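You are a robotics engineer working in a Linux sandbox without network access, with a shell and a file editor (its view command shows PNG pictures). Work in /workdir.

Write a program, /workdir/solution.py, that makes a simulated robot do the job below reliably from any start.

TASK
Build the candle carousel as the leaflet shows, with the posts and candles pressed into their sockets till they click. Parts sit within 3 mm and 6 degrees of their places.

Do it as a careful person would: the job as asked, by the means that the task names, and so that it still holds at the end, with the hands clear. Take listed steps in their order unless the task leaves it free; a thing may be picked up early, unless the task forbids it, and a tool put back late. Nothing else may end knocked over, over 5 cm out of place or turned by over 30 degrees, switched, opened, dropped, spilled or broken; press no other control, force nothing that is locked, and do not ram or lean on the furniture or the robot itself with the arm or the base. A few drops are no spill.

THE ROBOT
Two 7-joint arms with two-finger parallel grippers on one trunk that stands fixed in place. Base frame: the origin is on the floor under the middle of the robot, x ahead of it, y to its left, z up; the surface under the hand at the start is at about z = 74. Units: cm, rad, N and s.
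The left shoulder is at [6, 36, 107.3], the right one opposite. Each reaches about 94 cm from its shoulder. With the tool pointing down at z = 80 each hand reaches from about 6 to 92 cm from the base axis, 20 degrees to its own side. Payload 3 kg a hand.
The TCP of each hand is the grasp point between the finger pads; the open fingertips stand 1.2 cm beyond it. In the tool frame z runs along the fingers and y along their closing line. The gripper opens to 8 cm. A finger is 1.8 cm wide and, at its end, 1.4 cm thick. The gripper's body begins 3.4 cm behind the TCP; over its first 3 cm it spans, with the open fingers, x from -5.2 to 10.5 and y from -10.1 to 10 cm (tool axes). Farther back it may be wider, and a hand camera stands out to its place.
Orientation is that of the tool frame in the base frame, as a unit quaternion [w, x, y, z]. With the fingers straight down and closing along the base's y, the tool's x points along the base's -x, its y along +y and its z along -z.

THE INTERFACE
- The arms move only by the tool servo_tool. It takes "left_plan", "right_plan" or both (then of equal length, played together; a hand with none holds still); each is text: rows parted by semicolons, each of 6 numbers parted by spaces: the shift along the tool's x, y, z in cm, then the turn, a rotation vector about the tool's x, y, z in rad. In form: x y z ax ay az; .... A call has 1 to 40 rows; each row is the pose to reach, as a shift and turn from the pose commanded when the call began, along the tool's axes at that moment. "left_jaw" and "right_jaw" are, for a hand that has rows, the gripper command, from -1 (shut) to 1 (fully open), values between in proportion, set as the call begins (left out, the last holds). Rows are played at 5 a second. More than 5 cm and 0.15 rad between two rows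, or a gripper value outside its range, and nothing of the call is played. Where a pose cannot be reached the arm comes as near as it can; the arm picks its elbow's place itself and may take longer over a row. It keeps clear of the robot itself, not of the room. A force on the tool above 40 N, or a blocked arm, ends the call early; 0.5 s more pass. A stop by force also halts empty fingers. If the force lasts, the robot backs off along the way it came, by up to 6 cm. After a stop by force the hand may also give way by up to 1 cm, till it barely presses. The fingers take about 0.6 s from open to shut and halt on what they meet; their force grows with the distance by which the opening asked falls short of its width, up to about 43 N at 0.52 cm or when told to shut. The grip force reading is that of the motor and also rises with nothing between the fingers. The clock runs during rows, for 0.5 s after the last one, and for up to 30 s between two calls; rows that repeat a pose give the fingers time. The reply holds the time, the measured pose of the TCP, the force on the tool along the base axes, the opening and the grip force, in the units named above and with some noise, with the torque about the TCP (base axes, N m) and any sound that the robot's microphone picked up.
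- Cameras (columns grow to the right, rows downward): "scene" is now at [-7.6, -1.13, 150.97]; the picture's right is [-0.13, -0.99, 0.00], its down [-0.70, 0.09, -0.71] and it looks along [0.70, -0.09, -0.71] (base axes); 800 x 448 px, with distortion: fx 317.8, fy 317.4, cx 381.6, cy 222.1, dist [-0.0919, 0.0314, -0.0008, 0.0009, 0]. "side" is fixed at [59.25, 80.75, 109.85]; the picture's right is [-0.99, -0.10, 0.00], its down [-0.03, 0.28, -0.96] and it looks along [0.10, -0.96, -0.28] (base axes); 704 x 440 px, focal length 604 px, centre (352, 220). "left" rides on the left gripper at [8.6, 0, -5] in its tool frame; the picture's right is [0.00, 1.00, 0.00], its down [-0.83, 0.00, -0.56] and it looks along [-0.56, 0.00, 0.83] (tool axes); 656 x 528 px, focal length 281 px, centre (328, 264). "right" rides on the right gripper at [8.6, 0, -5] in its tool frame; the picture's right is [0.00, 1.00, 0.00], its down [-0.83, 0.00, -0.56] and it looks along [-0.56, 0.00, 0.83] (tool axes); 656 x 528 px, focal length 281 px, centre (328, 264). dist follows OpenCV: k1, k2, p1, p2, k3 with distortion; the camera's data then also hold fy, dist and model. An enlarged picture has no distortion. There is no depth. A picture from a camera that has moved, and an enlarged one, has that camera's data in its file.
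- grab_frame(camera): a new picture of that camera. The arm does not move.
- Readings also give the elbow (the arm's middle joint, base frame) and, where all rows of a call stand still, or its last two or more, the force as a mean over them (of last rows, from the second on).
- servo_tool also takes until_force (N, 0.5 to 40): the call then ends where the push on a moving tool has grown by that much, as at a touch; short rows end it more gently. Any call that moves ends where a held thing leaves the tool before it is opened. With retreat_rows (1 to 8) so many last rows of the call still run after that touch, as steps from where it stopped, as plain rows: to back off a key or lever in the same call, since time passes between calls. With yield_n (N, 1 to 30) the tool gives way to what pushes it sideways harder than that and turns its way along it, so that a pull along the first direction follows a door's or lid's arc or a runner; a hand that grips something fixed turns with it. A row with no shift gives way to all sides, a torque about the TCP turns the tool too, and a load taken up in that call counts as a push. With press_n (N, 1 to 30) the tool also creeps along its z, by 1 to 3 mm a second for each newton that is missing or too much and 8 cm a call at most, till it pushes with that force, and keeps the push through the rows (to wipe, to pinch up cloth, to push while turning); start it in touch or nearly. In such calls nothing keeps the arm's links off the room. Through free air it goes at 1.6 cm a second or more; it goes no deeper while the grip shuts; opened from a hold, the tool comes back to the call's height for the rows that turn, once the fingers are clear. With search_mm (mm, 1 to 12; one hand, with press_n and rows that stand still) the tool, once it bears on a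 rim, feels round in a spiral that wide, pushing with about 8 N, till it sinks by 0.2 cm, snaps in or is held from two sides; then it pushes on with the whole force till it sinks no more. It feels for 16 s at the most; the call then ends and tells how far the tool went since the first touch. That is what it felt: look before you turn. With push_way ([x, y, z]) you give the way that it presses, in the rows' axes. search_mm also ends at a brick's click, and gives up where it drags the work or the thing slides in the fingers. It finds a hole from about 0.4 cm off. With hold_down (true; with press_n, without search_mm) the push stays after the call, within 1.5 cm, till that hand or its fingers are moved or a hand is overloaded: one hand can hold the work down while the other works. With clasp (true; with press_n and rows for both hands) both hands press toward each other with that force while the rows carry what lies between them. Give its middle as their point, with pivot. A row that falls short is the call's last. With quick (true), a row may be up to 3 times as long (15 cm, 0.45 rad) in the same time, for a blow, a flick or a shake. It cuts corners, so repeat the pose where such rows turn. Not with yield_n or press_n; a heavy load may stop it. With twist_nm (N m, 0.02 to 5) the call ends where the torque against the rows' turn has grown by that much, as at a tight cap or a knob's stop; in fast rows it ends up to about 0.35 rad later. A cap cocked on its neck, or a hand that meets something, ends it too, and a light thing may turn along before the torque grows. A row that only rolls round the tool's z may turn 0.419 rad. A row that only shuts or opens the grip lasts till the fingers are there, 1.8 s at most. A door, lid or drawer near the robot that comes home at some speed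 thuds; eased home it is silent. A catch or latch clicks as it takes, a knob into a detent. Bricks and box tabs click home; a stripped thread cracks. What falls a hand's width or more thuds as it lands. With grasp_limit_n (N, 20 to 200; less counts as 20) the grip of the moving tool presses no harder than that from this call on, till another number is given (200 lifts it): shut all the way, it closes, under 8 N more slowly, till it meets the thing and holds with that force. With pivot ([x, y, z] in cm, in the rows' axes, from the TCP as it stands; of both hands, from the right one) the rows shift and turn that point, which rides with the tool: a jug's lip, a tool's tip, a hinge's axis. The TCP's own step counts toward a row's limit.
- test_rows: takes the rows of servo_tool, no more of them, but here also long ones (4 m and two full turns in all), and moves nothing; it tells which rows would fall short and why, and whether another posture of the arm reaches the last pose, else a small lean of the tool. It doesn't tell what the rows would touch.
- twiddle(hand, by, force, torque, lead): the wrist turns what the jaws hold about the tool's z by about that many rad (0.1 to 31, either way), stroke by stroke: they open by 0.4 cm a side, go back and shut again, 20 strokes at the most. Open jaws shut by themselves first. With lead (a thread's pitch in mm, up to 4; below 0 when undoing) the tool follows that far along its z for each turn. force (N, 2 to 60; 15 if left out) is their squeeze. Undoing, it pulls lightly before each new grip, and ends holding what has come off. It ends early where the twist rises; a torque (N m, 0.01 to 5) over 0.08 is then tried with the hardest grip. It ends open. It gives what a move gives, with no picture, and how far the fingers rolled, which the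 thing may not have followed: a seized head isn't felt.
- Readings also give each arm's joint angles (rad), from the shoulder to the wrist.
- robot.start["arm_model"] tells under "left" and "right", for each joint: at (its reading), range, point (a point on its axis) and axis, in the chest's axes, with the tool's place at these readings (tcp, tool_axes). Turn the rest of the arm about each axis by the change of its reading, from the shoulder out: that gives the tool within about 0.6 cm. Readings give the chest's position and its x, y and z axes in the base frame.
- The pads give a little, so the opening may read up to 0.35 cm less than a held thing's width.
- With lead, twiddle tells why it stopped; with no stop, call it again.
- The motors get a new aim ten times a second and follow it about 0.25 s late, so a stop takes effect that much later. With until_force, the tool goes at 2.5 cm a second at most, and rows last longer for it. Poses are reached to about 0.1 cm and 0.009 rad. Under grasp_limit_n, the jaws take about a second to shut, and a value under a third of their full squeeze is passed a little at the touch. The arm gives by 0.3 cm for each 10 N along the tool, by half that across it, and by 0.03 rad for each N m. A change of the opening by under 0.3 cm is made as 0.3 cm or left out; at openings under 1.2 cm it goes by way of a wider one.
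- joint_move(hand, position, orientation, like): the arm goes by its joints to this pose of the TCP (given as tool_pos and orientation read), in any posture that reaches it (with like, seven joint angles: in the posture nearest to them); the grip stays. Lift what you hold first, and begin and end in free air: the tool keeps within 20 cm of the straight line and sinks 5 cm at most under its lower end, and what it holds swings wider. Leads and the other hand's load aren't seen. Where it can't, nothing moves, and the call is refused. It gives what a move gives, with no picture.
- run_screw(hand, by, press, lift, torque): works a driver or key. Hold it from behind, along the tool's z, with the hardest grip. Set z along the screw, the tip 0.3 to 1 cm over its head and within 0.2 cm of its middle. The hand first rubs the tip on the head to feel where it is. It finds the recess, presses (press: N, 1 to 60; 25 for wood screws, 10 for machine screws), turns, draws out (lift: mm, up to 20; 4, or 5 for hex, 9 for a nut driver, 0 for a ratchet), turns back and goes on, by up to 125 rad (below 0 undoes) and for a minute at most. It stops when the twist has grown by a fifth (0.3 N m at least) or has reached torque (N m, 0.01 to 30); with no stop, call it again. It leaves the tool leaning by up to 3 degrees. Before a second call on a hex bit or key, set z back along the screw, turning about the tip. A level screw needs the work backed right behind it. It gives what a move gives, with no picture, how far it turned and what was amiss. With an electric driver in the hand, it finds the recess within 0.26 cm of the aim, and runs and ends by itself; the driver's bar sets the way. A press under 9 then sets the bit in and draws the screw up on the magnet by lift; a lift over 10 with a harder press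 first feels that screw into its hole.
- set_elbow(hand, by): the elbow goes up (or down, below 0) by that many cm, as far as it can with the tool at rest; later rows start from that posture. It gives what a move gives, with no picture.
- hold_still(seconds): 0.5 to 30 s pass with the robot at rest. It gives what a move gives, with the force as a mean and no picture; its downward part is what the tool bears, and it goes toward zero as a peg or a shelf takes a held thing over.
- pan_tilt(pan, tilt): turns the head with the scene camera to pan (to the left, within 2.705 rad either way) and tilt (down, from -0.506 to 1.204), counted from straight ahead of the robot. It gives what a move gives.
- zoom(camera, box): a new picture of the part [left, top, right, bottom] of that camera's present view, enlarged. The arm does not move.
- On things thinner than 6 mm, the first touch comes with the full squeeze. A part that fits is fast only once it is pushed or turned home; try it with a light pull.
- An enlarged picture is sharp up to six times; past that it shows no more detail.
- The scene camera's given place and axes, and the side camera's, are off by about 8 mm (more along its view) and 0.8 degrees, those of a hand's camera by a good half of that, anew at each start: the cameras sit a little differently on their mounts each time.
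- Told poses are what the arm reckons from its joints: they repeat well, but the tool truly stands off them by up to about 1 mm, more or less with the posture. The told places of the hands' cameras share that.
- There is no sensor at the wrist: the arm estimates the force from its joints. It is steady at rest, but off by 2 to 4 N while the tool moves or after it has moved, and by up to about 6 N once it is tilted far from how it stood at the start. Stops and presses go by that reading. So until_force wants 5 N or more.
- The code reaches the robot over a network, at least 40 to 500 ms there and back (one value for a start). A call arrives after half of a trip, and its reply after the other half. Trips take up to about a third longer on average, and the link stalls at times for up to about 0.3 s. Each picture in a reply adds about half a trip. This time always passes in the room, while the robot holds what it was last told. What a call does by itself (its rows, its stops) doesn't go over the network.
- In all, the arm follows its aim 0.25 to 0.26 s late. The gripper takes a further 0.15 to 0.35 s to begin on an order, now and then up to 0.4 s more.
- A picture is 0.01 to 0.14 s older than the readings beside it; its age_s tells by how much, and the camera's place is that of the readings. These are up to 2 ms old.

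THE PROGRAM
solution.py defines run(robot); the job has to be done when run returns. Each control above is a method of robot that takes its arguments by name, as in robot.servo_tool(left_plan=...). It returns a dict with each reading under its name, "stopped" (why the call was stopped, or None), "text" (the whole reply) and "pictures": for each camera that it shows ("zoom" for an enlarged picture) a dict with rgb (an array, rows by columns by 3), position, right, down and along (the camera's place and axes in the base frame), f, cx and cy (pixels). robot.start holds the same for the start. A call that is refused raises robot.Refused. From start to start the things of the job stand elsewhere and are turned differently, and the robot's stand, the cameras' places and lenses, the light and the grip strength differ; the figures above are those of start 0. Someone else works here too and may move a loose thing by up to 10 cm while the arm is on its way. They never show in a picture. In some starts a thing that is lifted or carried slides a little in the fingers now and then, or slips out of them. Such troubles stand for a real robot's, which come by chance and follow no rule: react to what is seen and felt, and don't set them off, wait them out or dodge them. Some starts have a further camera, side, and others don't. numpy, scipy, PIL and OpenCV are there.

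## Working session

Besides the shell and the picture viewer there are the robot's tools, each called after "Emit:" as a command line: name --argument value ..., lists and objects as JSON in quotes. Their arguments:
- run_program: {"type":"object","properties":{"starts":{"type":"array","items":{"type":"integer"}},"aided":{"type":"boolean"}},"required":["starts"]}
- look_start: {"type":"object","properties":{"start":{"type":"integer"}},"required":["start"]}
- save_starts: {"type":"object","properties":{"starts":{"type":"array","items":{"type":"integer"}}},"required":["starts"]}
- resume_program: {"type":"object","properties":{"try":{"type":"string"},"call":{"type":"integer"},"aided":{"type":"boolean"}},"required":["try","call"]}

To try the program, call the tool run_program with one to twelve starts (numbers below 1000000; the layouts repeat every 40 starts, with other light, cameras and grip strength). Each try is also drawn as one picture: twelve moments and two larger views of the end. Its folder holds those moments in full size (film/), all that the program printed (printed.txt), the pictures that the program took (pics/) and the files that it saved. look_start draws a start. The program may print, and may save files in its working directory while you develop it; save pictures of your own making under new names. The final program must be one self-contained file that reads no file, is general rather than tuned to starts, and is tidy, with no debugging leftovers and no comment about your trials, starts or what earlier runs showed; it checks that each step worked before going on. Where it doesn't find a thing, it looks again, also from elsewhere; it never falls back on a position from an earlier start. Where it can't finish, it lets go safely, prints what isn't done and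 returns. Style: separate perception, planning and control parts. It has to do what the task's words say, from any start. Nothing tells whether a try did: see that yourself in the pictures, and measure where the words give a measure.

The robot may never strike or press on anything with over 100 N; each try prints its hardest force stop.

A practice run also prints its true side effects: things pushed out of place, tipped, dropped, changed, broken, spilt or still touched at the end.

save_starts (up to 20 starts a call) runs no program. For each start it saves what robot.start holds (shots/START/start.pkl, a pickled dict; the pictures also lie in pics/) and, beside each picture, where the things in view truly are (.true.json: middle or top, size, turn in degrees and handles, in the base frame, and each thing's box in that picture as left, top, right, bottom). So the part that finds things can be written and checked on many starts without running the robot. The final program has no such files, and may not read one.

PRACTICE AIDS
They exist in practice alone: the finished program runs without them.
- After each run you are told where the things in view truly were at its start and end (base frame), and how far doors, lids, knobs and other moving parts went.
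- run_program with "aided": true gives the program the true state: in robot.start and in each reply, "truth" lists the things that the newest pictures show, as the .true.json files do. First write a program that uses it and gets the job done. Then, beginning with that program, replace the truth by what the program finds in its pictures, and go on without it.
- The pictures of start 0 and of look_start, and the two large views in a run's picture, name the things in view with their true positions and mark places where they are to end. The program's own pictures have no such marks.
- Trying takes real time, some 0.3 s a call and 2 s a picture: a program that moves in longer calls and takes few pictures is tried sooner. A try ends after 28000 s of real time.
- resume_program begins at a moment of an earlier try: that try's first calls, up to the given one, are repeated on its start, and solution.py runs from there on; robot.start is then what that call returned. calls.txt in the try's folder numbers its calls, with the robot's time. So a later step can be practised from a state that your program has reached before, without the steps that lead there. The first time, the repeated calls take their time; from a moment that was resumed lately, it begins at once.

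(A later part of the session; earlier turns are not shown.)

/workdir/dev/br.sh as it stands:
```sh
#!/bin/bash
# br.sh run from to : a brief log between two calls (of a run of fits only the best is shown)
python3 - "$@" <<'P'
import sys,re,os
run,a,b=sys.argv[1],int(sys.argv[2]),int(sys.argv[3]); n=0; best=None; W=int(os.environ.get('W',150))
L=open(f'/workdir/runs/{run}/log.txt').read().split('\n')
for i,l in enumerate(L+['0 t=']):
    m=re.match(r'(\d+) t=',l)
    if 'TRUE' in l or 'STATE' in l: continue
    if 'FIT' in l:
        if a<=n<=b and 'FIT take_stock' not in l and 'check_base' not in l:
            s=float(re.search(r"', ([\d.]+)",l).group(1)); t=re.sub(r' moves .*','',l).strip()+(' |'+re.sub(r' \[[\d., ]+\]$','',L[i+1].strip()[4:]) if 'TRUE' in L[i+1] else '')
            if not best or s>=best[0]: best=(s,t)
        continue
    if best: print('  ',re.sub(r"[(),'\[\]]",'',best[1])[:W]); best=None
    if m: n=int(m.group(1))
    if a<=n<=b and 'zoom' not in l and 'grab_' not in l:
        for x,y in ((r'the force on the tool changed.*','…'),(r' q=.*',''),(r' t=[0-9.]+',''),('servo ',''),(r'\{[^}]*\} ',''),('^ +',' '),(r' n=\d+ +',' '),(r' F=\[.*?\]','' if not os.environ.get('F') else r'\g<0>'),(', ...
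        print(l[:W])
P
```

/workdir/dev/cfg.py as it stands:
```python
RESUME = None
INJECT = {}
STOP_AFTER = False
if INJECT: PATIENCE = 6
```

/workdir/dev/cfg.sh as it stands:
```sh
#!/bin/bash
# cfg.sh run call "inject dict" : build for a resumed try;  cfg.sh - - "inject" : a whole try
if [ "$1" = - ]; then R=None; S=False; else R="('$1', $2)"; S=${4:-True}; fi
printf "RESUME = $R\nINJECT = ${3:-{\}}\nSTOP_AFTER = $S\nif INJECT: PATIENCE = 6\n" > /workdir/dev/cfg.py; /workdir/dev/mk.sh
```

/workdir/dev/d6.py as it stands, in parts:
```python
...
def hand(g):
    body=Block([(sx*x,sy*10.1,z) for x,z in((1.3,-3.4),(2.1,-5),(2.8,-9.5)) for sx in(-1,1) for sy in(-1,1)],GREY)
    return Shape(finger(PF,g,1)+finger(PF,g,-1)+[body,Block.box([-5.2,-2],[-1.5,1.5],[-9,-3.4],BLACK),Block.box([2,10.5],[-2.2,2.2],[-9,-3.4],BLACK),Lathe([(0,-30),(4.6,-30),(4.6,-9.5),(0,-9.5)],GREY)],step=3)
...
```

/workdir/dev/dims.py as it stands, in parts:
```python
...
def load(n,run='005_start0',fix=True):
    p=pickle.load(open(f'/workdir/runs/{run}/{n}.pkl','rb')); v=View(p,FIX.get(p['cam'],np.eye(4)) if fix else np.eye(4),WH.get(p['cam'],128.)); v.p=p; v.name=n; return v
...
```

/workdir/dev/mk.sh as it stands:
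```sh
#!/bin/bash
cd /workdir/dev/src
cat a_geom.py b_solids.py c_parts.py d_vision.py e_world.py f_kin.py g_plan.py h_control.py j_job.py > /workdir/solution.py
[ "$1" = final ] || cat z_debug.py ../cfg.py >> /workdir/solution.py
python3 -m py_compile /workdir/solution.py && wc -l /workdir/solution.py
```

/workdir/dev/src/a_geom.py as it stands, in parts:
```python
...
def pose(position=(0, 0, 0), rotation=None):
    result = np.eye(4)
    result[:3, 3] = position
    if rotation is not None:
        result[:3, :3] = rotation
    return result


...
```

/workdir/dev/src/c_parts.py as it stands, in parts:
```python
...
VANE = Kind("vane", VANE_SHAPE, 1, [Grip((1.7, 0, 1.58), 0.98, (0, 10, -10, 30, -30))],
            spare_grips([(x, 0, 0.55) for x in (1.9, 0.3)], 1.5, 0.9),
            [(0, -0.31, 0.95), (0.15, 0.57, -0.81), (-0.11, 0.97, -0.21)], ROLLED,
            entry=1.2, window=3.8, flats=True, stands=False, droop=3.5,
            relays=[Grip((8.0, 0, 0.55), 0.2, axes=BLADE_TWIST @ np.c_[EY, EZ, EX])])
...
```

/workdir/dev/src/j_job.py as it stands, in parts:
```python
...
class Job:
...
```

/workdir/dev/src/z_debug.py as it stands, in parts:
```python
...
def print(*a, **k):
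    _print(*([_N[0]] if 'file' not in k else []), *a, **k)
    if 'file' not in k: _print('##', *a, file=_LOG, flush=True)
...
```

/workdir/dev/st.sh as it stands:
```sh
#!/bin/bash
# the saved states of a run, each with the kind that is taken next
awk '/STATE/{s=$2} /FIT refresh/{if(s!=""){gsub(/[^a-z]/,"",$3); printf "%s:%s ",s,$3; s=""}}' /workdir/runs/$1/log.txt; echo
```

```bash
cd /workdir; dev/cfg.sh 038_start89 514
```

```text
2841 /workdir/solution.py
```

Emit:
resume_program --try "038_start89" --call 514 --aided true

```text
start 89: the program ran to its end; ended at 820 s after 32 calls; force stops 0; side effects: none; picture: runs/039_start89/film.png
truly, at the start (base frame, cm): carousel base middle [80.4, -6.1, 75.8], turned -96.0 degrees; carousel turntable middle [63.4, 15.7, 75.5], turned -81.0 degrees; wooden fir tree middle [78.9, 25.5, 77.1], turned 81.0 degrees; wooden fir tree middle [79.0, 14.6, 77.1], turned 95.0 degrees; carousel crossbar middle [59.0, -9.3, 74.6], turned -95.0 degrees; fan spindle middle [89.1, 12.4, 84.3], turned -90.0 degrees; fan vane middle [64.0, -38.1, 77.7], turned -90.0 degrees; fan vane middle [68.4, -28.8, 77.7], turned 90.0 degrees; fan vane middle [72.8, -38.1, 77.7], turned -90.0 degrees; fan vane middle [77.2, -28.8, 77.7], turned 90.0 degrees; fan vane middle [81.6, -38.1, 77.7], turned -90.0 degrees; fan vane middle [86.0, -28.8, 77.7], turned 90.0 degrees; carousel post middle [89.0, 24.7, 82.4], turned 90.0 degrees; carousel post middle [89.0, 19.3, 82.4], turned 90.0 degrees; small taper candle middle [70.2, 32.0, 78.3], turned 90.0 degrees; small taper candle middle [75.7, 32.0, 78.3], turned 90.0 degrees
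truly, at the end (base frame, cm): carousel base middle [65.9, -2.4, 75.8], turned -42.0 degrees; carousel turntable middle [65.9, -2.4, 78.0], turned -44.0 degrees; wooden fir tree middle [63.4, -5.1, 80.3], turned -39.0 degrees; wooden fir tree middle [68.5, 0.2, 80.3], turned -10.0 degrees; carousel crossbar middle [66.0, -2.4, 90.1], turned -42.0 degrees; fan spindle middle [66.0, -2.3, 87.4], turned -102.0 degrees; fan vane middle [64.7, -9.0, 95.0], turned -102.0 degrees; fan vane middle [59.6, -4.4, 95.0], turned -162.0 degrees; fan vane middle [71.1, -6.9, 94.9], turned -42.0 degrees; fan vane middle [61.0, 2.2, 95.0], turned 138.0 degrees; fan vane middle [72.6, -0.3, 94.9], turned 18.0 degrees; fan vane middle [67.5, 4.3, 94.9], turned 78.0 degrees; carousel post middle [60.3, 2.7, 83.6], turned 93.0 degrees; carousel post middle [71.5, -7.5, 83.6], turned 77.0 degrees; small taper candle middle [67.2, 6.3, 79.5], turned 33.0 degrees; small taper candle middle [57.3, -4.4, 79.5], turned 92.0 degrees
546 The carousel is built.
546 calls 546 real 316 cpu 3
```

```bash
cd /workdir; F=1 W=170 dev/br.sh 039_start89 520 546 | grep -v TEXT; dev/st.sh 038_start95 | tr ' ' '\n' | tail -3
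```

```text
520 right take_hold<pick<fetch p=[64.12 -35.43 84.13] F=[0.2 -0.1 0.7] gap=2.54
521 right take_hold<pick<fetch p=[64.16 -35.32 79.11] F=[-0.2 -1.2 1.0] gap=2.54
522 right set_gap<grasp<take_hold p=[64.12 -35.4 79.13] F=[-1.5 -3.5 0.9] gap=0.89
523 right set_gap<ease<pick p=[64.12 -35.4 79.13] F=[-0.3 -2.2 1.0] gap=0.92
524 right pick<fetch p=[64.13 -35.55 81.42] F=[0.4 -0.5 0.1] gap=0.92
526 right travel<deliver<forward p=[64.16 -35.58 100.47] F=[0.8 -1.9 -1.0] gap=0.92
527 right travel<deliver<forward p=[65.38 -6.09 100.4] F=[-1.0 -0.9 0.5] gap=0.92
   FIT fit_held vane 0.92 64.9 -8.79 98.86 -102.9 3.7 | vane 64.8 -8.7 98.8 -103.0 4
530 right line_up<deliver<forward p=[65.22 -6.18 98.51] F=[-0.5 -1.3 1.6] gap=0.92
   FIT line_up vane 0.88 64.71 -9.02 97.22 -103.0 1.0 spindle 0.86 66.14 -2.39 87.46 77.4 0.6 vane 0.82 59.71 -4.47 95.0 -162.4 3.2 vane 0.87 71.24 -6.99 94.88 -42.6 4.2 van
533 right line_up<deliver<forward p=[65.22 -6.2 98.42] F=[-0.6 -0.1 1.7] gap=0.92
534 right deliver<forward p=[65.33 -6.19 98.04] F=[-0.7 -0.2 0.7] gap=0.92
535 right centre<deliver<forward p=[65.23 -6.2 98.05] F=[-1.2 -0.4 1.0] gap=0.92
 CENTRE vane [0.08 0.03] 1 [-0.02  0.02]
536 right push<lower<<genexpr> p=[65.24 -6.21 96.55] F=[-0.5 -0.8 1.3] gap=0.92
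 LOWER vane [-0.01  0.02  1.52  0.08  0.19] [0.01 0.01 0.03 0.31 0.19]
537 right set_gap<release<withdraw p=[65.25 -6.21 96.55] F=[-0.7 0.4 0.3] gap=2.54
538 right withdraw<insert<deliver p=[65.23 -6.26 102.45] F=[-0.3 -0.5 0.3] gap=2.54
   FIT fit vane 0.85 64.81 -9.09 94.98 -101.8 3.7 spindle 0.86 66.13 -2.41 87.48 77.7 0.6 vane 0.85 59.71 -4.5 95.04 -162.1 3.1 vane 0.86 71.25 -6.97 94.92 -42.4 4.1 vane 0.
 SEATED vane [0.03 0.05 0.07 0.01] False
541 left travel<inspect p=[61.97 25.9 97.99] F=[-0.5 -0.5 1.0] gap=7.99
542 right travel<inspect p=[61.97 -26.01 98.06] F=[-1.2 -1.0 -0.4] gap=7.97
545 left rest<rest_both<finish p=[60.07 45.99 103.86] F=[0.8 -0.8 -0.2] gap=7.99
546 right rest<rest_both<finish p=[59.97 -45.97 104.04] F=[0.8 -0.5 -0.1] gap=7.97
## The carousel is built.
## calls 546 real 316 cpu 3

492:vane
518:vane
```

```bash
cd /workdir; cat >> dev/src/z_debug.py <<'E'

_lu = Job.line_up
def _line_up(s, hand, seat):
    _lu(s, hand, seat)
    if seat.kind is VANE and INJECT.get('bias'):
        b = INJECT['bias'].pop(0); print('INJECT bias', b)
        hand.load.at = hand.load.at @ pose((*b, 0)); hand.hold = inv(hand.load.at) @ hand.tool
Job.line_up = _line_up
E
dev/cfg.sh 038_start89 378 "{'bias':[(.17,0),(-.17,0),(.25,0),(0,.2),(.12,.1),(0,0),(.3,0),(.2,0)]}"
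```

```text
2849 /workdir/solution.py
```

Emit:
resume_program --try "038_start89" --call 378 --aided true

```text
start 89: the program ran to its end; ended at 980 s after 282 calls; force stops 0; side effects: none; picture: runs/040_start89/film.png
truly, at the start (base frame, cm): carousel base middle [80.4, -6.1, 75.8], turned -96.0 degrees; carousel turntable middle [63.4, 15.7, 75.5], turned -81.0 degrees; wooden fir tree middle [78.9, 25.5, 77.1], turned 81.0 degrees; wooden fir tree middle [79.0, 14.6, 77.1], turned 95.0 degrees; carousel crossbar middle [59.0, -9.3, 74.6], turned -95.0 degrees; fan spindle middle [89.1, 12.4, 84.3], turned -90.0 degrees; fan vane middle [64.0, -38.1, 77.7], turned -90.0 degrees; fan vane middle [68.4, -28.8, 77.7], turned 90.0 degrees; fan vane middle [72.8, -38.1, 77.7], turned -90.0 degrees; fan vane middle [77.2, -28.8, 77.7], turned 90.0 degrees; fan vane middle [81.6, -38.1, 77.7], turned -90.0 degrees; fan vane middle [86.0, -28.8, 77.7], turned 90.0 degrees; carousel post middle [89.0, 24.7, 82.4], turned 90.0 degrees; carousel post middle [89.0, 19.3, 82.4], turned 90.0 degrees; small taper candle middle [70.2, 32.0, 78.3], turned 90.0 degrees; small taper candle middle [75.7, 32.0, 78.3], turned 90.0 degrees
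truly, at the end (base frame, cm): carousel base middle [65.9, -2.4, 75.8], turned -42.0 degrees; carousel turntable middle [65.9, -2.4, 78.0], turned -44.0 degrees; wooden fir tree middle [63.4, -5.1, 80.3], turned -39.0 degrees; wooden fir tree middle [68.5, 0.2, 80.3], turned -10.0 degrees; carousel crossbar middle [66.0, -2.4, 90.1], turned -42.0 degrees; fan spindle middle [66.0, -2.4, 87.4], turned -108.0 degrees; fan vane middle [64.0, -8.9, 95.0], turned -108.0 degrees; fan vane middle [61.7, 2.7, 95.0], turned 132.0 degrees; fan vane middle [59.5, -3.8, 95.1], turned -168.0 degrees; fan vane middle [70.7, -7.5, 94.9], turned -48.0 degrees; fan vane middle [72.9, -1.0, 94.8], turned 12.0 degrees; fan vane middle [68.3, 4.1, 94.9], turned 72.0 degrees; carousel post middle [60.3, 2.7, 83.6], turned 93.0 degrees; carousel post middle [71.5, -7.5, 83.6], turned 77.0 degrees; small taper candle middle [67.2, 6.3, 79.5], turned 33.0 degrees; small taper candle middle [57.3, -4.4, 79.5], turned 92.0 degrees
396 INJECT bias (0.17, 0)
429 INJECT bias (-0.17, 0)
455 INJECT bias (0.25, 0)
502 INJECT bias (0, 0.2)
519 the vane does not go in
529 the vane has shifted in the fingers
540 INJECT bias (0.12, 0.1)
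556 the vane does not go in
572 INJECT bias (0, 0)
602 INJECT bias (0.3, 0)
644 INJECT bias (0.2, 0)
660 The carousel is built.
660 calls 660 real 443 cpu 27
```

```bash
cd /workdir; F=1 W=130 dev/br.sh 040_start89 396 660 | grep -E "push|LOWER|INJECT|SEATED|##|fit_held|fit_along|line_up vane" | grep -v "centre<"
```

```text
## INJECT bias (0.17 0)
400 right push<lower<<genexpr> p=[66.85 1.07 97.61] F=[-0.2 0.1 0.0] gap=0.92
401 right push_beside<<genexpr><lower p=[66.81 0.99 97.97] F=[-0.6 -0.6 -0.4] gap=0.92
406 right push<push_beside<<genexpr> p=[66.9 1.2 96.43] F=[-1.5 -0.4 1.6] gap=0.92
 LOWER vane [-0.02  0.01  1.46  0.28  0.11] [ 0.06  0.18 -0.04  0.28  0.11]
 SEATED vane [0.01 0.02 0.04 0.05] False
   FIT fit_held vane 0.91 72.6 -0.72 99.39 15.4 2.1 | vane 72.5 -0.7 99.3 15.0 2
   FIT line_up vane 0.92 72.64 -0.71 97.05 15.6 0.2 spindle 0.92 66.07 -2.46 87.48 75.2 0.3 vane 0.88 67.62 4.14 95.08 77.8 2.0 | van
## INJECT bias (-0.17 0)
432 right push<lower<<genexpr> p=[70.0 -1.33 96.26] F=[0.1 -0.9 1.4] gap=0.92
 LOWER vane [-0.04 -0.    1.51  0.13  0.36] [ 0.    0.03 -0.04  0.13  0.36]
 SEATED vane [0.09 0.06 0.06 0.03] False
   FIT fit_along vane 0.85 71.06 -7.31 99.45 -45.9 1.6 | vane 70.9 -7.3 99.4 -46.0 2
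   FIT line_up vane 0.9 70.93 -7.14 97.22 -46.8 0.7 spindle 0.81 66.13 -2.46 87.49 73.7 1.0 vane 0.75 72.74 -0.54 94.91 15.2 4.2 vane
## INJECT bias (0.25 0)
462 right push<lower<<genexpr> p=[68.63 -4.89 97.58] F=[-0.2 -1.3 1.7] gap=0.92
463 right push_beside<<genexpr><lower p=[68.61 -4.88 97.96] F=[-0.2 -0.7 0.2] gap=0.92
465 right push<push_beside<<genexpr> p=[68.79 -4.99 97.6] F=[0.2 -0.3 2.1] gap=0.92
466 right push_beside<<genexpr><lower p=[68.67 -5.01 97.89] F=[-1.1 -0.2 0.7] gap=0.92
470 right push<push_beside<<genexpr> p=[68.54 -4.77 97.57] F=[0.1 0.2 1.9] gap=0.92
471 right push_beside<<genexpr><lower p=[68.44 -4.79 97.9] F=[0.5 -0.2 -0.5] gap=0.92
474 right push<push_beside<<genexpr> p=[68.92 -5.13 96.37] F=[-0.3 -0.9 6.4] gap=0.92
 LOWER vane [-0.01  0.07  1.52  0.29  0.04] [ 0.31 -0.2  -0.1   0.64  0.04]
 SEATED vane [0.07 0.04 0.07 0.02] False
   FIT fit_held vane 0.9 61.73 2.45 99.2 134.2 1.4 | vane 61.6 2.5 99.2 134.0 1
   FIT line_up vane 0.88 61.56 2.58 97.27 133.4 1.4 spindle 0.83 66.21 -2.5 87.5 74.1 1.2 vane 0.95 71.22 -7.3 94.85 -44.6 4.9 vane 0
   FIT line_up vane 0.88 61.7 2.38 97.27 134.0 1.3 spindle 0.83 66.22 -2.51 87.5 74.1 1.2 vane 0.95 71.23 -7.31 94.85 -44.6 4.9 vane 
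## INJECT bias (0 0.2)
505 right push<lower<<genexpr> p=[63.63 0.6 97.75] F=[0.5 0.4 0.4] gap=0.92
506 right push_beside<<genexpr><lower p=[63.69 0.58 97.97] F=[-0.6 -0.8 -0.8] gap=0.92
509 right push<push_beside<<genexpr> p=[63.55 0.71 97.74] F=[0.9 -0.1 0.6] gap=0.92
510 right push_beside<<genexpr><lower p=[63.55 0.7 98.09] F=[0.4 0.0 -0.6] gap=0.92
513 right push<push_beside<<genexpr> p=[63.77 0.52 97.75] F=[-0.5 -0.3 1.7] gap=0.92
514 right push_beside<<genexpr><lower p=[63.73 0.49 97.96] F=[0.0 0.2 -1.0] gap=0.92
518 right push<push_beside<<genexpr> p=[63.45 0.88 97.76] F=[0.0 -0.8 0.8] gap=0.92
 LOWER vane [ 0.06  0.02  1.46  0.3  -0.05] [-0.18  0.32  1.21  0.21 -0.05]
## the vane does not go in
   FIT fit_along vane 0.86 61.89 2.48 98.35 134.6 11.5 | vane 61.8 2.5 98.3 135.0 12
## the vane has shifted in the fingers
   FIT fit_held vane 0.88 59.75 -4.13 99.33 -165.9 1.3 | vane 59.6 -4.1 99.3 -166.0 1
   FIT line_up vane 0.85 59.82 -4.04 97.27 -165.8 1.4 spindle 0.86 66.25 -2.42 87.51 73.3 1.1 vane 0.91 71.19 -7.28 94.87 -45.4 4.8 v
## INJECT bias (0.12 0.1)
543 right push<lower<<genexpr> p=[62.69 -3.12 98.0] F=[-0.1 -0.8 1.5] gap=0.92
544 right push_beside<<genexpr><lower p=[62.61 -3.18 98.22] F=[0.7 -1.7 -0.2] gap=0.92
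546 right push<push_beside<<genexpr> p=[62.53 -3.13 98.0] F=[0.9 -0.4 0.6] gap=0.92
547 right push_beside<<genexpr><lower p=[62.51 -3.15 98.26] F=[0.6 -0.1 0.3] gap=0.92
550 right push<push_beside<<genexpr> p=[62.83 -3.05 97.98] F=[-0.3 -0.5 1.9] gap=0.92
551 right push_beside<<genexpr><lower p=[62.83 -3.06 98.28] F=[0.5 0.0 -0.3] gap=0.92
555 right push<push_beside<<genexpr> p=[62.33 -3.19 97.96] F=[-0.2 -0.8 1.5] gap=0.92
 LOWER vane [ 0.06 -0.02  1.5   0.24 -0.02] [-0.27 -0.05  1.17  0.77  0.09]
## the vane does not go in
   FIT fit_along vane 0.87 59.77 -3.82 99.21 -167.0 1.1 | vane 59.6 -3.8 99.2 -167.0 1
   FIT line_up vane 0.87 59.79 -3.98 97.24 -166.2 1.3 spindle 0.85 66.28 -2.43 87.54 72.9 0.9 vane 0.9 71.16 -7.33 94.91 -45.8 4.7 va
## INJECT bias (0 0)
574 right push<lower<<genexpr> p=[62.54 -3.16 96.81] F=[0.9 -1.4 1.4] gap=0.92
 LOWER vane [0.02 0.01 1.53 0.11 0.09] [0.05 0.06 0.04 0.22 0.09]
 SEATED vane [0.03 0.04 0.06 0.01] False
   FIT fit_held vane 0.88 61.83 2.49 99.27 132.3 2.0 | vane 61.7 2.6 99.3 132.0 2
   FIT line_up vane 0.82 61.72 2.56 97.25 132.4 0.9 spindle 0.86 66.21 -2.5 87.48 71.9 1.0 vane 0.68 59.68 -4.01 95.1 -167.4 2.5 vane
## INJECT bias (0.3 0)
605 right push<lower<<genexpr> p=[63.84 0.3 97.66] F=[0.4 0.1 1.5] gap=0.92
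606 right push_beside<<genexpr><lower p=[63.85 0.25 97.93] F=[0.1 -0.3 0.4] gap=0.92
608 right push<push_beside<<genexpr> p=[63.78 0.38 97.64] F=[0.1 0.3 1.7] gap=0.92
609 right push_beside<<genexpr><lower p=[63.73 0.34 98.01] F=[1.2 -0.1 -0.1] gap=0.92
611 right push<push_beside<<genexpr> p=[63.95 0.15 97.64] F=[0.4 0.1 1.5] gap=0.92
612 right push_beside<<genexpr><lower p=[63.95 0.17 97.93] F=[0.0 -1.2 -0.6] gap=0.92
616 right push<push_beside<<genexpr> p=[63.65 0.51 96.45] F=[-0.6 -0.4 1.6] gap=0.92
 LOWER vane [-0.01  0.02  1.49  0.19 -0.09] [-0.18  0.28 -0.01  0.04 -0.09]
 SEATED vane [0.09 0.06 0.04 0.02] False
   FIT fit_held vane 0.9 64.15 -8.55 99.51 -109.5 2.9 | vane 64.0 -8.5 99.5 -109.0 3
   FIT line_up vane 0.8 64.07 -8.38 97.34 -110.1 1.5 spindle 0.89 66.22 -2.51 87.47 70.0 0.9 vane 0.84 61.8 2.79 95.07 131.1 2.3 vane
   FIT line_up vane 0.79 63.98 -8.84 97.19 -109.9 0.8 spindle 0.89 66.21 -2.51 87.44 70.1 0.9 vane 0.79 61.8 2.76 95.07 131.2 2.1 van
## INJECT bias (0.2 0)
647 right push<lower<<genexpr> p=[64.9 -6.1 97.51] F=[-0.3 -0.6 1.1] gap=0.92
648 right push_beside<<genexpr><lower p=[64.88 -6.04 97.98] F=[0.5 -0.4 0.8] gap=0.92
650 right push<push_beside<<genexpr> p=[64.88 -6.15 96.38] F=[0.7 -1.8 6.7] gap=0.92
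 LOWER vane [ 0.06  0.01  1.51  0.22 -0.05] [ 0.04 -0.11 -0.08  0.3  -0.06]
 SEATED vane [0.02 0.01 0.07 0.03] False
## The carousel is built.
## calls 660 real 443 cpu 27
```

```bash
cd /workdir; dev/cfg.sh - -
```

```text
2849 /workdir/solution.py
```

Emit:
run_program --starts '[160,161,162,163,164,165,166,167,168,169]' --aided true

```text
start 160: the program ran to its end; ended at 857 s after 544 calls; force stops 0; side effects: none; picture: runs/041_start160/film.png
truly, at the start (base frame, cm): carousel base middle [76.7, -5.1, 75.8], turned -97.0 degrees; carousel turntable middle [64.8, 21.4, 75.5], turned -77.0 degrees; wooden fir tree middle [76.9, 24.6, 77.1], turned 103.0 degrees; wooden fir tree middle [78.5, 19.4, 77.1], turned 95.0 degrees; carousel crossbar middle [58.4, -1.9, 74.6], turned -90.0 degrees; fan spindle middle [89.1, 12.4, 84.3], turned -90.0 degrees; fan vane middle [64.0, -38.1, 77.7], turned -90.0 degrees; fan vane middle [68.4, -28.8, 77.7], turned 90.0 degrees; fan vane middle [72.8, -38.1, 77.7], turned -90.0 degrees; fan vane middle [77.2, -28.8, 77.7], turned 90.0 degrees; fan vane middle [81.6, -38.1, 77.7], turned -90.0 degrees; fan vane middle [86.0, -28.8, 77.7], turned 90.0 degrees; carousel post middle [89.0, 24.7, 82.4], turned 90.0 degrees; carousel post middle [89.0, 19.3, 82.4], turned 90.0 degrees; small taper candle middle [70.2, 32.0, 78.3], turned 90.0 degrees; small taper candle middle [75.7, 32.0, 78.3], turned 90.0 degrees
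truly, at the end (base frame, cm): carousel base middle [65.6, -1.1, 75.8], turned -44.0 degrees; carousel turntable middle [65.6, -1.1, 78.0], turned -42.0 degrees; wooden fir tree middle [63.2, -3.8, 80.3], turned -72.0 degrees; wooden fir tree middle [68.2, 1.7, 80.3], turned 11.0 degrees; carousel crossbar middle [65.6, -1.0, 90.1], turned -44.0 degrees; fan spindle middle [65.6, -1.0, 87.4], turned -102.0 degrees; fan vane middle [64.1, -7.6, 95.0], turned -102.0 degrees; fan vane middle [59.1, -3.0, 95.0], turned -162.0 degrees; fan vane middle [70.7, -5.5, 95.0], turned -42.0 degrees; fan vane middle [60.5, 3.7, 94.9], turned 138.0 degrees; fan vane middle [72.1, 1.1, 94.9], turned 18.0 degrees; fan vane middle [67.1, 5.7, 94.9], turned 78.0 degrees; carousel post middle [60.1, 4.1, 83.6], turned 92.0 degrees; carousel post middle [71.1, -6.3, 83.6], turned 77.0 degrees; small taper candle middle [67.0, 7.7, 79.5], turned 32.0 degrees; small taper candle middle [57.0, -2.9, 79.5], turned 92.0 degrees
544 The carousel is built.
544 calls 544 real 653 cpu 79

start 161: the program ran to its end; ended at 991 s after 558 calls; force stops 0; side effects: none; picture: runs/041_start161/film.png
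truly, at the start (base frame, cm): carousel base middle [76.5, -7.5, 75.8], turned -83.0 degrees; carousel turntable middle [65.7, 16.7, 75.5], turned -54.0 degrees; wooden fir tree middle [80.3, 24.7, 77.1], turned 118.0 degrees; wooden fir tree middle [77.3, 14.0, 77.1], turned 58.0 degrees; carousel crossbar middle [60.0, -10.6, 74.6], turned -98.0 degrees; fan spindle middle [89.1, 12.4, 84.3], turned -90.0 degrees; fan vane middle [64.0, -38.1, 77.7], turned -90.0 degrees; fan vane middle [68.4, -28.8, 77.7], turned 90.0 degrees; fan vane middle [72.8, -38.1, 77.7], turned -90.0 degrees; fan vane middle [77.2, -28.8, 77.7], turned 90.0 degrees; fan vane middle [81.6, -38.1, 77.7], turned -90.0 degrees; fan vane middle [86.0, -28.8, 77.7], turned 90.0 degrees; carousel post middle [89.0, 24.7, 82.4], turned 90.0 degrees; carousel post middle [89.0, 19.3, 82.4], turned 90.0 degrees; small taper candle middle [70.2, 32.0, 78.3], turned 90.0 degrees; small taper candle middle [75.7, 32.0, 78.3], turned 90.0 degrees
truly, at the end (base frame, cm): carousel base middle [66.0, -1.3, 75.8], turned -43.0 degrees; carousel turntable middle [66.0, -1.3, 78.0], turned -42.0 degrees; wooden fir tree middle [68.4, 1.4, 80.3], turned -42.0 degrees; wooden fir tree middle [63.5, -4.0, 80.3], turned -16.0 degrees; carousel crossbar middle [66.0, -1.2, 90.1], turned 137.0 degrees; fan spindle middle [66.0, -1.2, 87.4], turned -102.0 degrees; fan vane middle [64.5, -7.7, 95.1], turned -103.0 degrees; fan vane middle [59.5, -3.2, 95.0], turned -162.0 degrees; fan vane middle [71.1, -5.6, 95.0], turned -42.0 degrees; fan vane middle [60.9, 3.4, 94.9], turned 139.0 degrees; fan vane middle [67.4, 5.6, 94.9], turned 78.0 degrees; fan vane middle [72.5, 1.1, 94.9], turned 18.0 degrees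; carousel post middle [60.4, 3.9, 83.6], turned 77.0 degrees; carousel post middle [71.6, -6.4, 83.6], turned 93.0 degrees; small taper candle middle [57.3, -3.3, 79.5], turned 92.0 degrees; small taper candle middle [67.2, 7.5, 79.5], turned 3.0 degrees
558 The carousel is built.
558 calls 558 real 685 cpu 75

start 162: the program ran to its end; ended at 872 s after 550 calls; force stops 0; side effects: none; picture: runs/041_start162/film.png
truly, at the start (base frame, cm): carousel base middle [79.0, -8.7, 75.8], turned -86.0 degrees; carousel turntable middle [65.8, 20.2, 75.5], turned -62.0 degrees; wooden fir tree middle [77.3, 23.9, 77.1], turned 92.0 degrees; wooden fir tree middle [81.0, 16.8, 77.1], turned 95.0 degrees; carousel crossbar middle [59.7, -16.9, 74.6], turned -83.0 degrees; fan spindle middle [89.1, 12.4, 84.3], turned -90.0 degrees; fan vane middle [64.0, -38.1, 77.7], turned -90.0 degrees; fan vane middle [68.4, -28.9, 77.7], turned 90.0 degrees; fan vane middle [72.8, -38.1, 77.7], turned -90.0 degrees; fan vane middle [77.2, -28.9, 77.7], turned 90.0 degrees; fan vane middle [81.6, -38.1, 77.7], turned -90.0 degrees; fan vane middle [86.0, -28.9, 77.7], turned 90.0 degrees; carousel post middle [89.0, 24.7, 82.4], turned 90.0 degrees; carousel post middle [89.0, 19.3, 82.4], turned 90.0 degrees; small taper candle middle [70.2, 32.0, 78.3], turned 90.0 degrees; small taper candle middle [75.7, 32.0, 78.3], turned 90.0 degrees
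truly, at the end (base frame, cm): carousel base middle [65.8, -1.3, 75.8], turned -42.0 degrees; carousel turntable middle [65.8, -1.3, 78.0], turned -41.0 degrees; wooden fir tree middle [63.4, -4.1, 80.3], turned -89.0 degrees; wooden fir tree middle [68.2, 1.5, 80.3], turned -4.0 degrees; carousel crossbar middle [65.8, -1.2, 90.1], turned -43.0 degrees; fan spindle middle [65.8, -1.2, 87.4], turned -102.0 degrees; fan vane middle [64.4, -7.8, 95.0], turned -102.0 degrees; fan vane middle [59.3, -3.2, 95.0], turned -162.0 degrees; fan vane middle [70.9, -5.7, 95.0], turned -42.0 degrees; fan vane middle [60.8, 3.5, 94.9], turned 138.0 degrees; fan vane middle [67.3, 5.6, 94.9], turned 78.0 degrees; fan vane middle [72.3, 1.0, 94.9], turned 18.0 degrees; carousel post middle [60.2, 3.9, 83.6], turned 92.0 degrees; carousel post middle [71.4, -6.4, 83.6], turned 77.0 degrees; small taper candle middle [67.0, 7.5, 79.5], turned 32.0 degrees; small taper candle middle [57.2, -3.3, 79.5], turned 92.0 degrees
550 The carousel is built.
550 calls 550 real 673 cpu 90

start 163: the program ran to its end; ended at 898 s after 552 calls; force stops 0; side effects: none; picture: runs/041_start163/film.png
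truly, at the start (base frame, cm): carousel base middle [75.5, -8.4, 75.8], turned -90.0 degrees; carousel turntable middle [64.4, 12.7, 75.5], turned -65.0 degrees; wooden fir tree middle [68.8, 23.3, 77.1], turned 100.0 degrees; wooden fir tree middle [76.1, 7.7, 77.1], turned 68.0 degrees; carousel crossbar middle [58.2, -10.4, 74.6], turned -97.0 degrees; fan spindle middle [89.1, 12.4, 84.3], turned -90.0 degrees; fan vane middle [64.0, -38.1, 77.7], turned -90.0 degrees; fan vane middle [68.4, -28.8, 77.7], turned 90.0 degrees; fan vane middle [72.8, -38.1, 77.7], turned -90.0 degrees; fan vane middle [77.2, -28.8, 77.7], turned 90.0 degrees; fan vane middle [81.6, -38.1, 77.7], turned -90.0 degrees; fan vane middle [86.0, -28.8, 77.7], turned 90.0 degrees; carousel post middle [89.0, 24.7, 82.4], turned 90.0 degrees; carousel post middle [89.0, 19.3, 82.4], turned 90.0 degrees; small taper candle middle [70.2, 32.0, 78.3], turned 90.0 degrees; small taper candle middle [75.7, 32.0, 78.3], turned 90.0 degrees
truly, at the end (base frame, cm): carousel base middle [66.0, -5.4, 75.8], turned -43.0 degrees; carousel turntable middle [66.0, -5.4, 78.0], turned -44.0 degrees; wooden fir tree middle [63.5, -8.0, 80.3], turned 39.0 degrees; wooden fir tree middle [68.6, -2.7, 80.3], turned -22.0 degrees; carousel crossbar middle [66.1, -5.4, 90.1], turned -43.0 degrees; fan spindle middle [66.1, -5.4, 87.4], turned -102.0 degrees; fan vane middle [64.8, -12.1, 94.9], turned -102.0 degrees; fan vane middle [59.7, -7.6, 95.0], turned -162.0 degrees; fan vane middle [61.1, -0.9, 95.1], turned 138.0 degrees; fan vane middle [71.3, -10.0, 94.8], turned -42.0 degrees; fan vane middle [67.6, 1.2, 95.0], turned 78.0 degrees; fan vane middle [72.7, -3.3, 94.9], turned 18.0 degrees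; carousel post middle [60.5, -0.2, 83.6], turned 92.0 degrees; carousel post middle [71.6, -10.6, 83.6], turned 77.0 degrees; small taper candle middle [67.4, 3.4, 79.5], turned 18.0 degrees; small taper candle middle [57.4, -7.3, 79.5], turned 91.0 degrees
552 The carousel is built.
552 calls 552 real 672 cpu 86

start 164: the program ran to its end; ended at 856 s after 519 calls; force stops 1, the hardest at 40 N; side effects: none; picture: runs/041_start164/film.png
truly, at the start (base frame, cm): carousel base middle [77.7, -7.7, 75.8], turned -73.0 degrees; carousel turntable middle [65.9, 18.4, 75.5], turned -54.0 degrees; wooden fir tree middle [79.8, 23.5, 77.1], turned 70.0 degrees; wooden fir tree middle [80.8, 16.8, 77.1], turned 61.0 degrees; carousel crossbar middle [59.9, -9.0, 74.6], turned -90.0 degrees; fan spindle middle [89.1, 12.4, 84.3], turned -90.0 degrees; fan vane middle [64.0, -38.1, 77.7], turned -90.0 degrees; fan vane middle [68.4, -28.8, 77.7], turned 90.0 degrees; fan vane middle [72.8, -38.1, 77.7], turned -90.0 degrees; fan vane middle [77.2, -28.8, 77.7], turned 90.0 degrees; fan vane middle [81.6, -38.1, 77.7], turned -90.0 degrees; fan vane middle [86.0, -28.8, 77.7], turned 90.0 degrees; carousel post middle [89.0, 24.7, 82.4], turned 90.0 degrees; carousel post middle [89.0, 19.3, 82.4], turned 90.0 degrees; small taper candle middle [70.2, 32.0, 78.3], turned 90.0 degrees; small taper candle middle [75.7, 32.0, 78.3], turned 90.0 degrees
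truly, at the end (base frame, cm): carousel base middle [65.6, -1.1, 75.8], turned -43.0 degrees; carousel turntable middle [65.7, -1.1, 78.0], turned -44.0 degrees; wooden fir tree middle [63.1, -3.8, 80.3], turned -91.0 degrees; wooden fir tree middle [68.2, 1.5, 80.3], turned -31.0 degrees; carousel crossbar middle [65.6, -1.0, 90.1], turned -43.0 degrees; fan spindle middle [65.6, -1.0, 87.4], turned -104.0 degrees; fan vane middle [63.9, -7.6, 95.0], turned -104.0 degrees; fan vane middle [59.0, -2.9, 94.9], turned -164.0 degrees; fan vane middle [70.5, -5.8, 95.0], turned -44.0 degrees; fan vane middle [60.6, 3.7, 94.9], turned 136.0 degrees; fan vane middle [67.2, 5.6, 94.9], turned 76.0 degrees; fan vane middle [72.1, 0.8, 95.0], turned 16.0 degrees; carousel post middle [71.2, -6.3, 83.6], turned 76.0 degrees; carousel post middle [60.1, 4.1, 83.6], turned 91.0 degrees; small taper candle middle [67.0, 7.6, 79.5], turned 47.0 degrees; small taper candle middle [57.0, -3.0, 79.5], turned 91.0 degrees
519 The carousel is built.
519 calls 519 real 667 cpu 85

start 165: the program ran to its end; ended at 978 s after 539 calls; force stops 0; side effects: none; picture: runs/041_start165/film.png
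truly, at the start (base frame, cm): carousel base middle [76.4, -4.1, 75.8], turned -94.0 degrees; carousel turntable middle [67.6, 16.9, 75.5], turned -97.0 degrees; wooden fir tree middle [82.3, 23.9, 77.1], turned 106.0 degrees; wooden fir tree middle [79.4, 14.8, 77.1], turned 81.0 degrees; carousel crossbar middle [58.8, -0.1, 74.6], turned -92.0 degrees; fan spindle middle [89.1, 12.4, 84.3], turned -90.0 degrees; fan vane middle [64.0, -38.1, 77.7], turned -90.0 degrees; fan vane middle [68.4, -28.8, 77.7], turned 90.0 degrees; fan vane middle [72.8, -38.1, 77.7], turned -90.0 degrees; fan vane middle [77.2, -28.8, 77.7], turned 90.0 degrees; fan vane middle [81.6, -38.1, 77.7], turned -90.0 degrees; fan vane middle [86.0, -28.8, 77.7], turned 90.0 degrees; carousel post middle [89.0, 24.7, 82.4], turned 90.0 degrees; carousel post middle [89.0, 19.3, 82.4], turned 90.0 degrees; small taper candle middle [70.2, 32.0, 78.3], turned 90.0 degrees; small taper candle middle [75.7, 32.0, 78.3], turned 90.0 degrees
truly, at the end (base frame, cm): carousel base middle [65.8, -1.3, 75.8], turned -45.0 degrees; carousel turntable middle [65.8, -1.3, 78.0], turned -46.0 degrees; wooden fir tree middle [68.4, 1.2, 80.3], turned 5.0 degrees; wooden fir tree middle [63.1, -3.9, 80.3], turned -21.0 degrees; carousel crossbar middle [65.9, -1.3, 90.1], turned -45.0 degrees; fan spindle middle [65.9, -1.3, 87.4], turned -104.0 degrees; fan vane middle [64.4, -8.0, 94.9], turned -104.0 degrees; fan vane middle [59.4, -3.2, 95.0], turned -164.0 degrees; fan vane middle [70.9, -6.1, 94.9], turned -44.0 degrees; fan vane middle [61.1, 3.4, 95.0], turned 136.0 degrees; fan vane middle [72.6, 0.5, 94.8], turned 16.0 degrees; fan vane middle [67.7, 5.3, 94.9], turned 76.0 degrees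; carousel post middle [60.4, 4.1, 83.6], turned 90.0 degrees; carousel post middle [71.1, -6.7, 83.6], turned 75.0 degrees; small taper candle middle [67.5, 7.4, 79.5], turned 18.0 degrees; small taper candle middle [57.1, -2.9, 79.5], turned 90.0 degrees
539 The carousel is built.
539 calls 539 real 708 cpu 84

start 166: the program ran to its end; ended at 795 s after 530 calls; force stops 0; side effects: none; picture: runs/041_start166/film.png
truly, at the start (base frame, cm): carousel base middle [76.5, -7.9, 75.8], turned -81.0 degrees; carousel turntable middle [66.0, 17.2, 75.5], turned -52.0 degrees; wooden fir tree middle [80.8, 20.5, 77.1], turned 78.0 degrees; wooden fir tree middle [79.3, 11.7, 77.1], turned 128.0 degrees; carousel crossbar middle [59.1, -6.4, 74.6], turned -99.0 degrees; fan spindle middle [89.1, 12.4, 84.3], turned -90.0 degrees; fan vane middle [64.0, -38.1, 77.7], turned -90.0 degrees; fan vane middle [68.4, -28.8, 77.7], turned 90.0 degrees; fan vane middle [72.8, -38.1, 77.7], turned -90.0 degrees; fan vane middle [77.2, -28.8, 77.7], turned 90.0 degrees; fan vane middle [81.6, -38.1, 77.7], turned -90.0 degrees; fan vane middle [86.0, -28.8, 77.7], turned 90.0 degrees; carousel post middle [89.0, 24.7, 82.4], turned 90.0 degrees; carousel post middle [89.0, 19.3, 82.4], turned 90.0 degrees; small taper candle middle [70.2, 32.0, 78.3], turned 90.0 degrees; small taper candle middle [75.7, 32.0, 78.3], turned 90.0 degrees
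truly, at the end (base frame, cm): carousel base middle [65.9, -1.4, 75.8], turned -43.0 degrees; carousel turntable middle [65.9, -1.4, 78.0], turned -43.0 degrees; wooden fir tree middle [68.4, 1.2, 80.3], turned -8.0 degrees; wooden fir tree middle [63.4, -4.1, 80.3], turned 11.0 degrees; carousel crossbar middle [65.9, -1.4, 90.1], turned 137.0 degrees; fan spindle middle [66.0, -1.4, 87.4], turned -104.0 degrees; fan vane middle [64.4, -8.0, 95.0], turned -104.0 degrees; fan vane middle [59.5, -3.2, 95.0], turned -164.0 degrees; fan vane middle [71.0, -6.1, 94.9], turned -44.0 degrees; fan vane middle [61.1, 3.3, 95.0], turned 136.0 degrees; fan vane middle [67.7, 5.2, 94.9], turned 76.0 degrees; fan vane middle [72.6, 0.5, 94.9], turned 16.0 degrees; carousel post middle [60.3, 3.8, 83.6], turned 92.0 degrees; carousel post middle [71.4, -6.6, 83.6], turned 77.0 degrees; small taper candle middle [67.2, 7.3, 79.5], turned 16.0 degrees; small taper candle middle [57.2, -3.3, 79.5], turned 92.0 degrees
530 The carousel is built.
530 calls 530 real 632 cpu 78

start 167: the program ran to its end; ended at 1005 s after 560 calls; force stops 0; side effects: none; picture: runs/041_start167/film.png
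truly, at the start (base frame, cm): carousel base middle [79.0, -7.6, 75.8], turned -104.0 degrees; carousel turntable middle [65.7, 18.6, 75.5], turned -55.0 degrees; wooden fir tree middle [83.2, 26.2, 77.1], turned 82.0 degrees; wooden fir tree middle [76.9, 15.0, 77.1], turned 74.0 degrees; carousel crossbar middle [59.7, -5.7, 74.6], turned -97.0 degrees; fan spindle middle [89.1, 12.4, 84.3], turned -90.0 degrees; fan vane middle [64.0, -38.1, 77.7], turned -90.0 degrees; fan vane middle [68.4, -28.8, 77.7], turned 90.0 degrees; fan vane middle [72.8, -38.1, 77.7], turned -90.0 degrees; fan vane middle [77.2, -28.8, 77.7], turned 90.0 degrees; fan vane middle [81.6, -38.1, 77.7], turned -90.0 degrees; fan vane middle [86.0, -28.8, 77.7], turned 90.0 degrees; carousel post middle [89.0, 24.7, 82.4], turned 90.0 degrees; carousel post middle [89.0, 19.3, 82.4], turned 90.0 degrees; small taper candle middle [70.2, 32.0, 78.3], turned 90.0 degrees; small taper candle middle [75.7, 32.0, 78.3], turned 90.0 degrees
truly, at the end (base frame, cm): carousel base middle [65.8, -1.0, 75.8], turned -43.0 degrees; carousel turntable middle [65.8, -1.0, 78.0], turned -41.0 degrees; wooden fir tree middle [68.2, 1.8, 80.3], turned -16.0 degrees; wooden fir tree middle [63.4, -3.8, 80.3], turned 1.0 degrees; carousel crossbar middle [65.8, -1.0, 90.1], turned -43.0 degrees; fan spindle middle [65.8, -1.0, 87.4], turned -102.0 degrees; fan vane middle [64.4, -7.7, 94.9], turned -102.0 degrees; fan vane middle [59.3, -3.1, 95.0], turned -162.0 degrees; fan vane middle [70.9, -5.6, 94.9], turned -42.0 degrees; fan vane middle [60.8, 3.5, 95.0], turned 138.0 degrees; fan vane middle [72.3, 1.0, 94.9], turned 18.0 degrees; fan vane middle [67.3, 5.6, 95.0], turned 78.0 degrees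; carousel post middle [71.4, -6.2, 83.6], turned 77.0 degrees; carousel post middle [60.2, 4.1, 83.6], turned 92.0 degrees; small taper candle middle [67.1, 7.7, 79.5], turned 32.0 degrees; small taper candle middle [57.2, -3.0, 79.5], turned 92.0 degrees
560 The carousel is built.
560 calls 560 real 706 cpu 77

start 168: the program ran to its end; ended at 1045 s after 533 calls; force stops 0; side effects: none; picture: runs/041_start168/film.png
truly, at the start (base frame, cm): carousel base middle [77.1, -8.4, 75.8], turned -77.0 degrees; carousel turntable middle [63.5, 16.8, 75.5], turned -70.0 degrees; wooden fir tree middle [74.6, 22.6, 77.1], turned 103.0 degrees; wooden fir tree middle [82.1, 14.3, 77.1], turned 64.0 degrees; carousel crossbar middle [57.4, -13.5, 74.6], turned -88.0 degrees; fan spindle middle [89.1, 12.4, 84.3], turned -90.0 degrees; fan vane middle [64.0, -38.1, 77.7], turned -90.0 degrees; fan vane middle [68.4, -28.8, 77.7], turned 90.0 degrees; fan vane middle [72.8, -38.1, 77.7], turned -90.0 degrees; fan vane middle [77.2, -28.8, 77.7], turned 90.0 degrees; fan vane middle [81.6, -38.1, 77.7], turned -90.0 degrees; fan vane middle [86.0, -28.8, 77.7], turned 90.0 degrees; carousel post middle [89.0, 24.7, 82.4], turned 90.0 degrees; carousel post middle [89.0, 19.3, 82.4], turned 90.0 degrees; small taper candle middle [70.2, 32.0, 78.3], turned 90.0 degrees; small taper candle middle [75.7, 32.0, 78.3], turned 90.0 degrees
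truly, at the end (base frame, cm): carousel base middle [65.7, -1.6, 75.8], turned -44.0 degrees; carousel turntable middle [65.7, -1.6, 78.0], turned -44.0 degrees; wooden fir tree middle [63.2, -4.3, 80.3], turned -77.0 degrees; wooden fir tree middle [68.2, 1.1, 80.3], turned -51.0 degrees; carousel crossbar middle [65.7, -1.5, 90.1], turned -44.0 degrees; fan spindle middle [65.7, -1.5, 87.4], turned -103.0 degrees; fan vane middle [64.2, -8.1, 95.0], turned -103.0 degrees; fan vane middle [59.2, -3.4, 95.0], turned -163.0 degrees; fan vane middle [70.8, -6.1, 95.0], turned -43.0 degrees; fan vane middle [60.8, 3.2, 94.9], turned 137.0 degrees; fan vane middle [72.3, 0.5, 94.9], turned 17.0 degrees; fan vane middle [67.3, 5.2, 94.9], turned 77.0 degrees; carousel post middle [71.1, -6.9, 83.6], turned 76.0 degrees; carousel post middle [60.2, 3.7, 83.6], turned 106.0 degrees; small taper candle middle [57.0, -3.3, 79.5], turned 91.0 degrees; small taper candle middle [67.2, 7.2, 79.5], turned 0.0 degrees
533 The carousel is built.
533 calls 533 real 714 cpu 82

start 169: the program ran to its end; ended at 952 s after 529 calls; force stops 0; side effects: none; picture: runs/041_start169/film.png
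truly, at the start (base frame, cm): carousel base middle [80.4, -6.2, 75.8], turned -96.0 degrees; carousel turntable middle [63.4, 15.7, 75.5], turned -81.0 degrees; wooden fir tree middle [78.9, 25.5, 77.1], turned 81.0 degrees; wooden fir tree middle [79.0, 14.6, 77.1], turned 95.0 degrees; carousel crossbar middle [59.0, -9.3, 74.6], turned -95.0 degrees; fan spindle middle [89.1, 12.4, 84.3], turned -90.0 degrees; fan vane middle [64.0, -38.1, 77.7], turned -90.0 degrees; fan vane middle [68.4, -28.9, 77.7], turned 90.0 degrees; fan vane middle [72.8, -38.1, 77.7], turned -90.0 degrees; fan vane middle [77.2, -28.9, 77.7], turned 90.0 degrees; fan vane middle [81.6, -38.1, 77.7], turned -90.0 degrees; fan vane middle [86.0, -28.9, 77.7], turned 90.0 degrees; carousel post middle [89.0, 24.7, 82.4], turned 90.0 degrees; carousel post middle [89.0, 19.3, 82.4], turned 90.0 degrees; small taper candle middle [70.2, 32.0, 78.3], turned 90.0 degrees; small taper candle middle [75.7, 32.0, 78.3], turned 90.0 degrees
truly, at the end (base frame, cm): carousel base middle [66.0, -2.4, 75.8], turned -43.0 degrees; carousel turntable middle [66.0, -2.4, 78.0], turned -45.0 degrees; wooden fir tree middle [63.4, -5.0, 80.3], turned -41.0 degrees; wooden fir tree middle [68.6, 0.2, 80.3], turned -13.0 degrees; carousel crossbar middle [66.0, -2.3, 90.1], turned -43.0 degrees; fan spindle middle [66.0, -2.2, 87.4], turned -102.0 degrees; fan vane middle [64.7, -8.9, 95.0], turned -102.0 degrees; fan vane middle [59.6, -4.3, 95.0], turned -162.0 degrees; fan vane middle [71.2, -6.7, 95.0], turned -42.0 degrees; fan vane middle [60.9, 2.4, 94.9], turned 138.0 degrees; fan vane middle [72.5, 0.0, 94.9], turned 18.0 degrees; fan vane middle [67.4, 4.5, 94.9], turned 78.0 degrees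; carousel post middle [60.5, 2.8, 83.6], turned 92.0 degrees; carousel post middle [71.6, -7.6, 83.6], turned 77.0 degrees; small taper candle middle [67.4, 6.4, 79.5], turned 32.0 degrees; small taper candle middle [57.4, -4.3, 79.5], turned 91.0 degrees
529 The carousel is built.
529 calls 529 real 685 cpu 80
```

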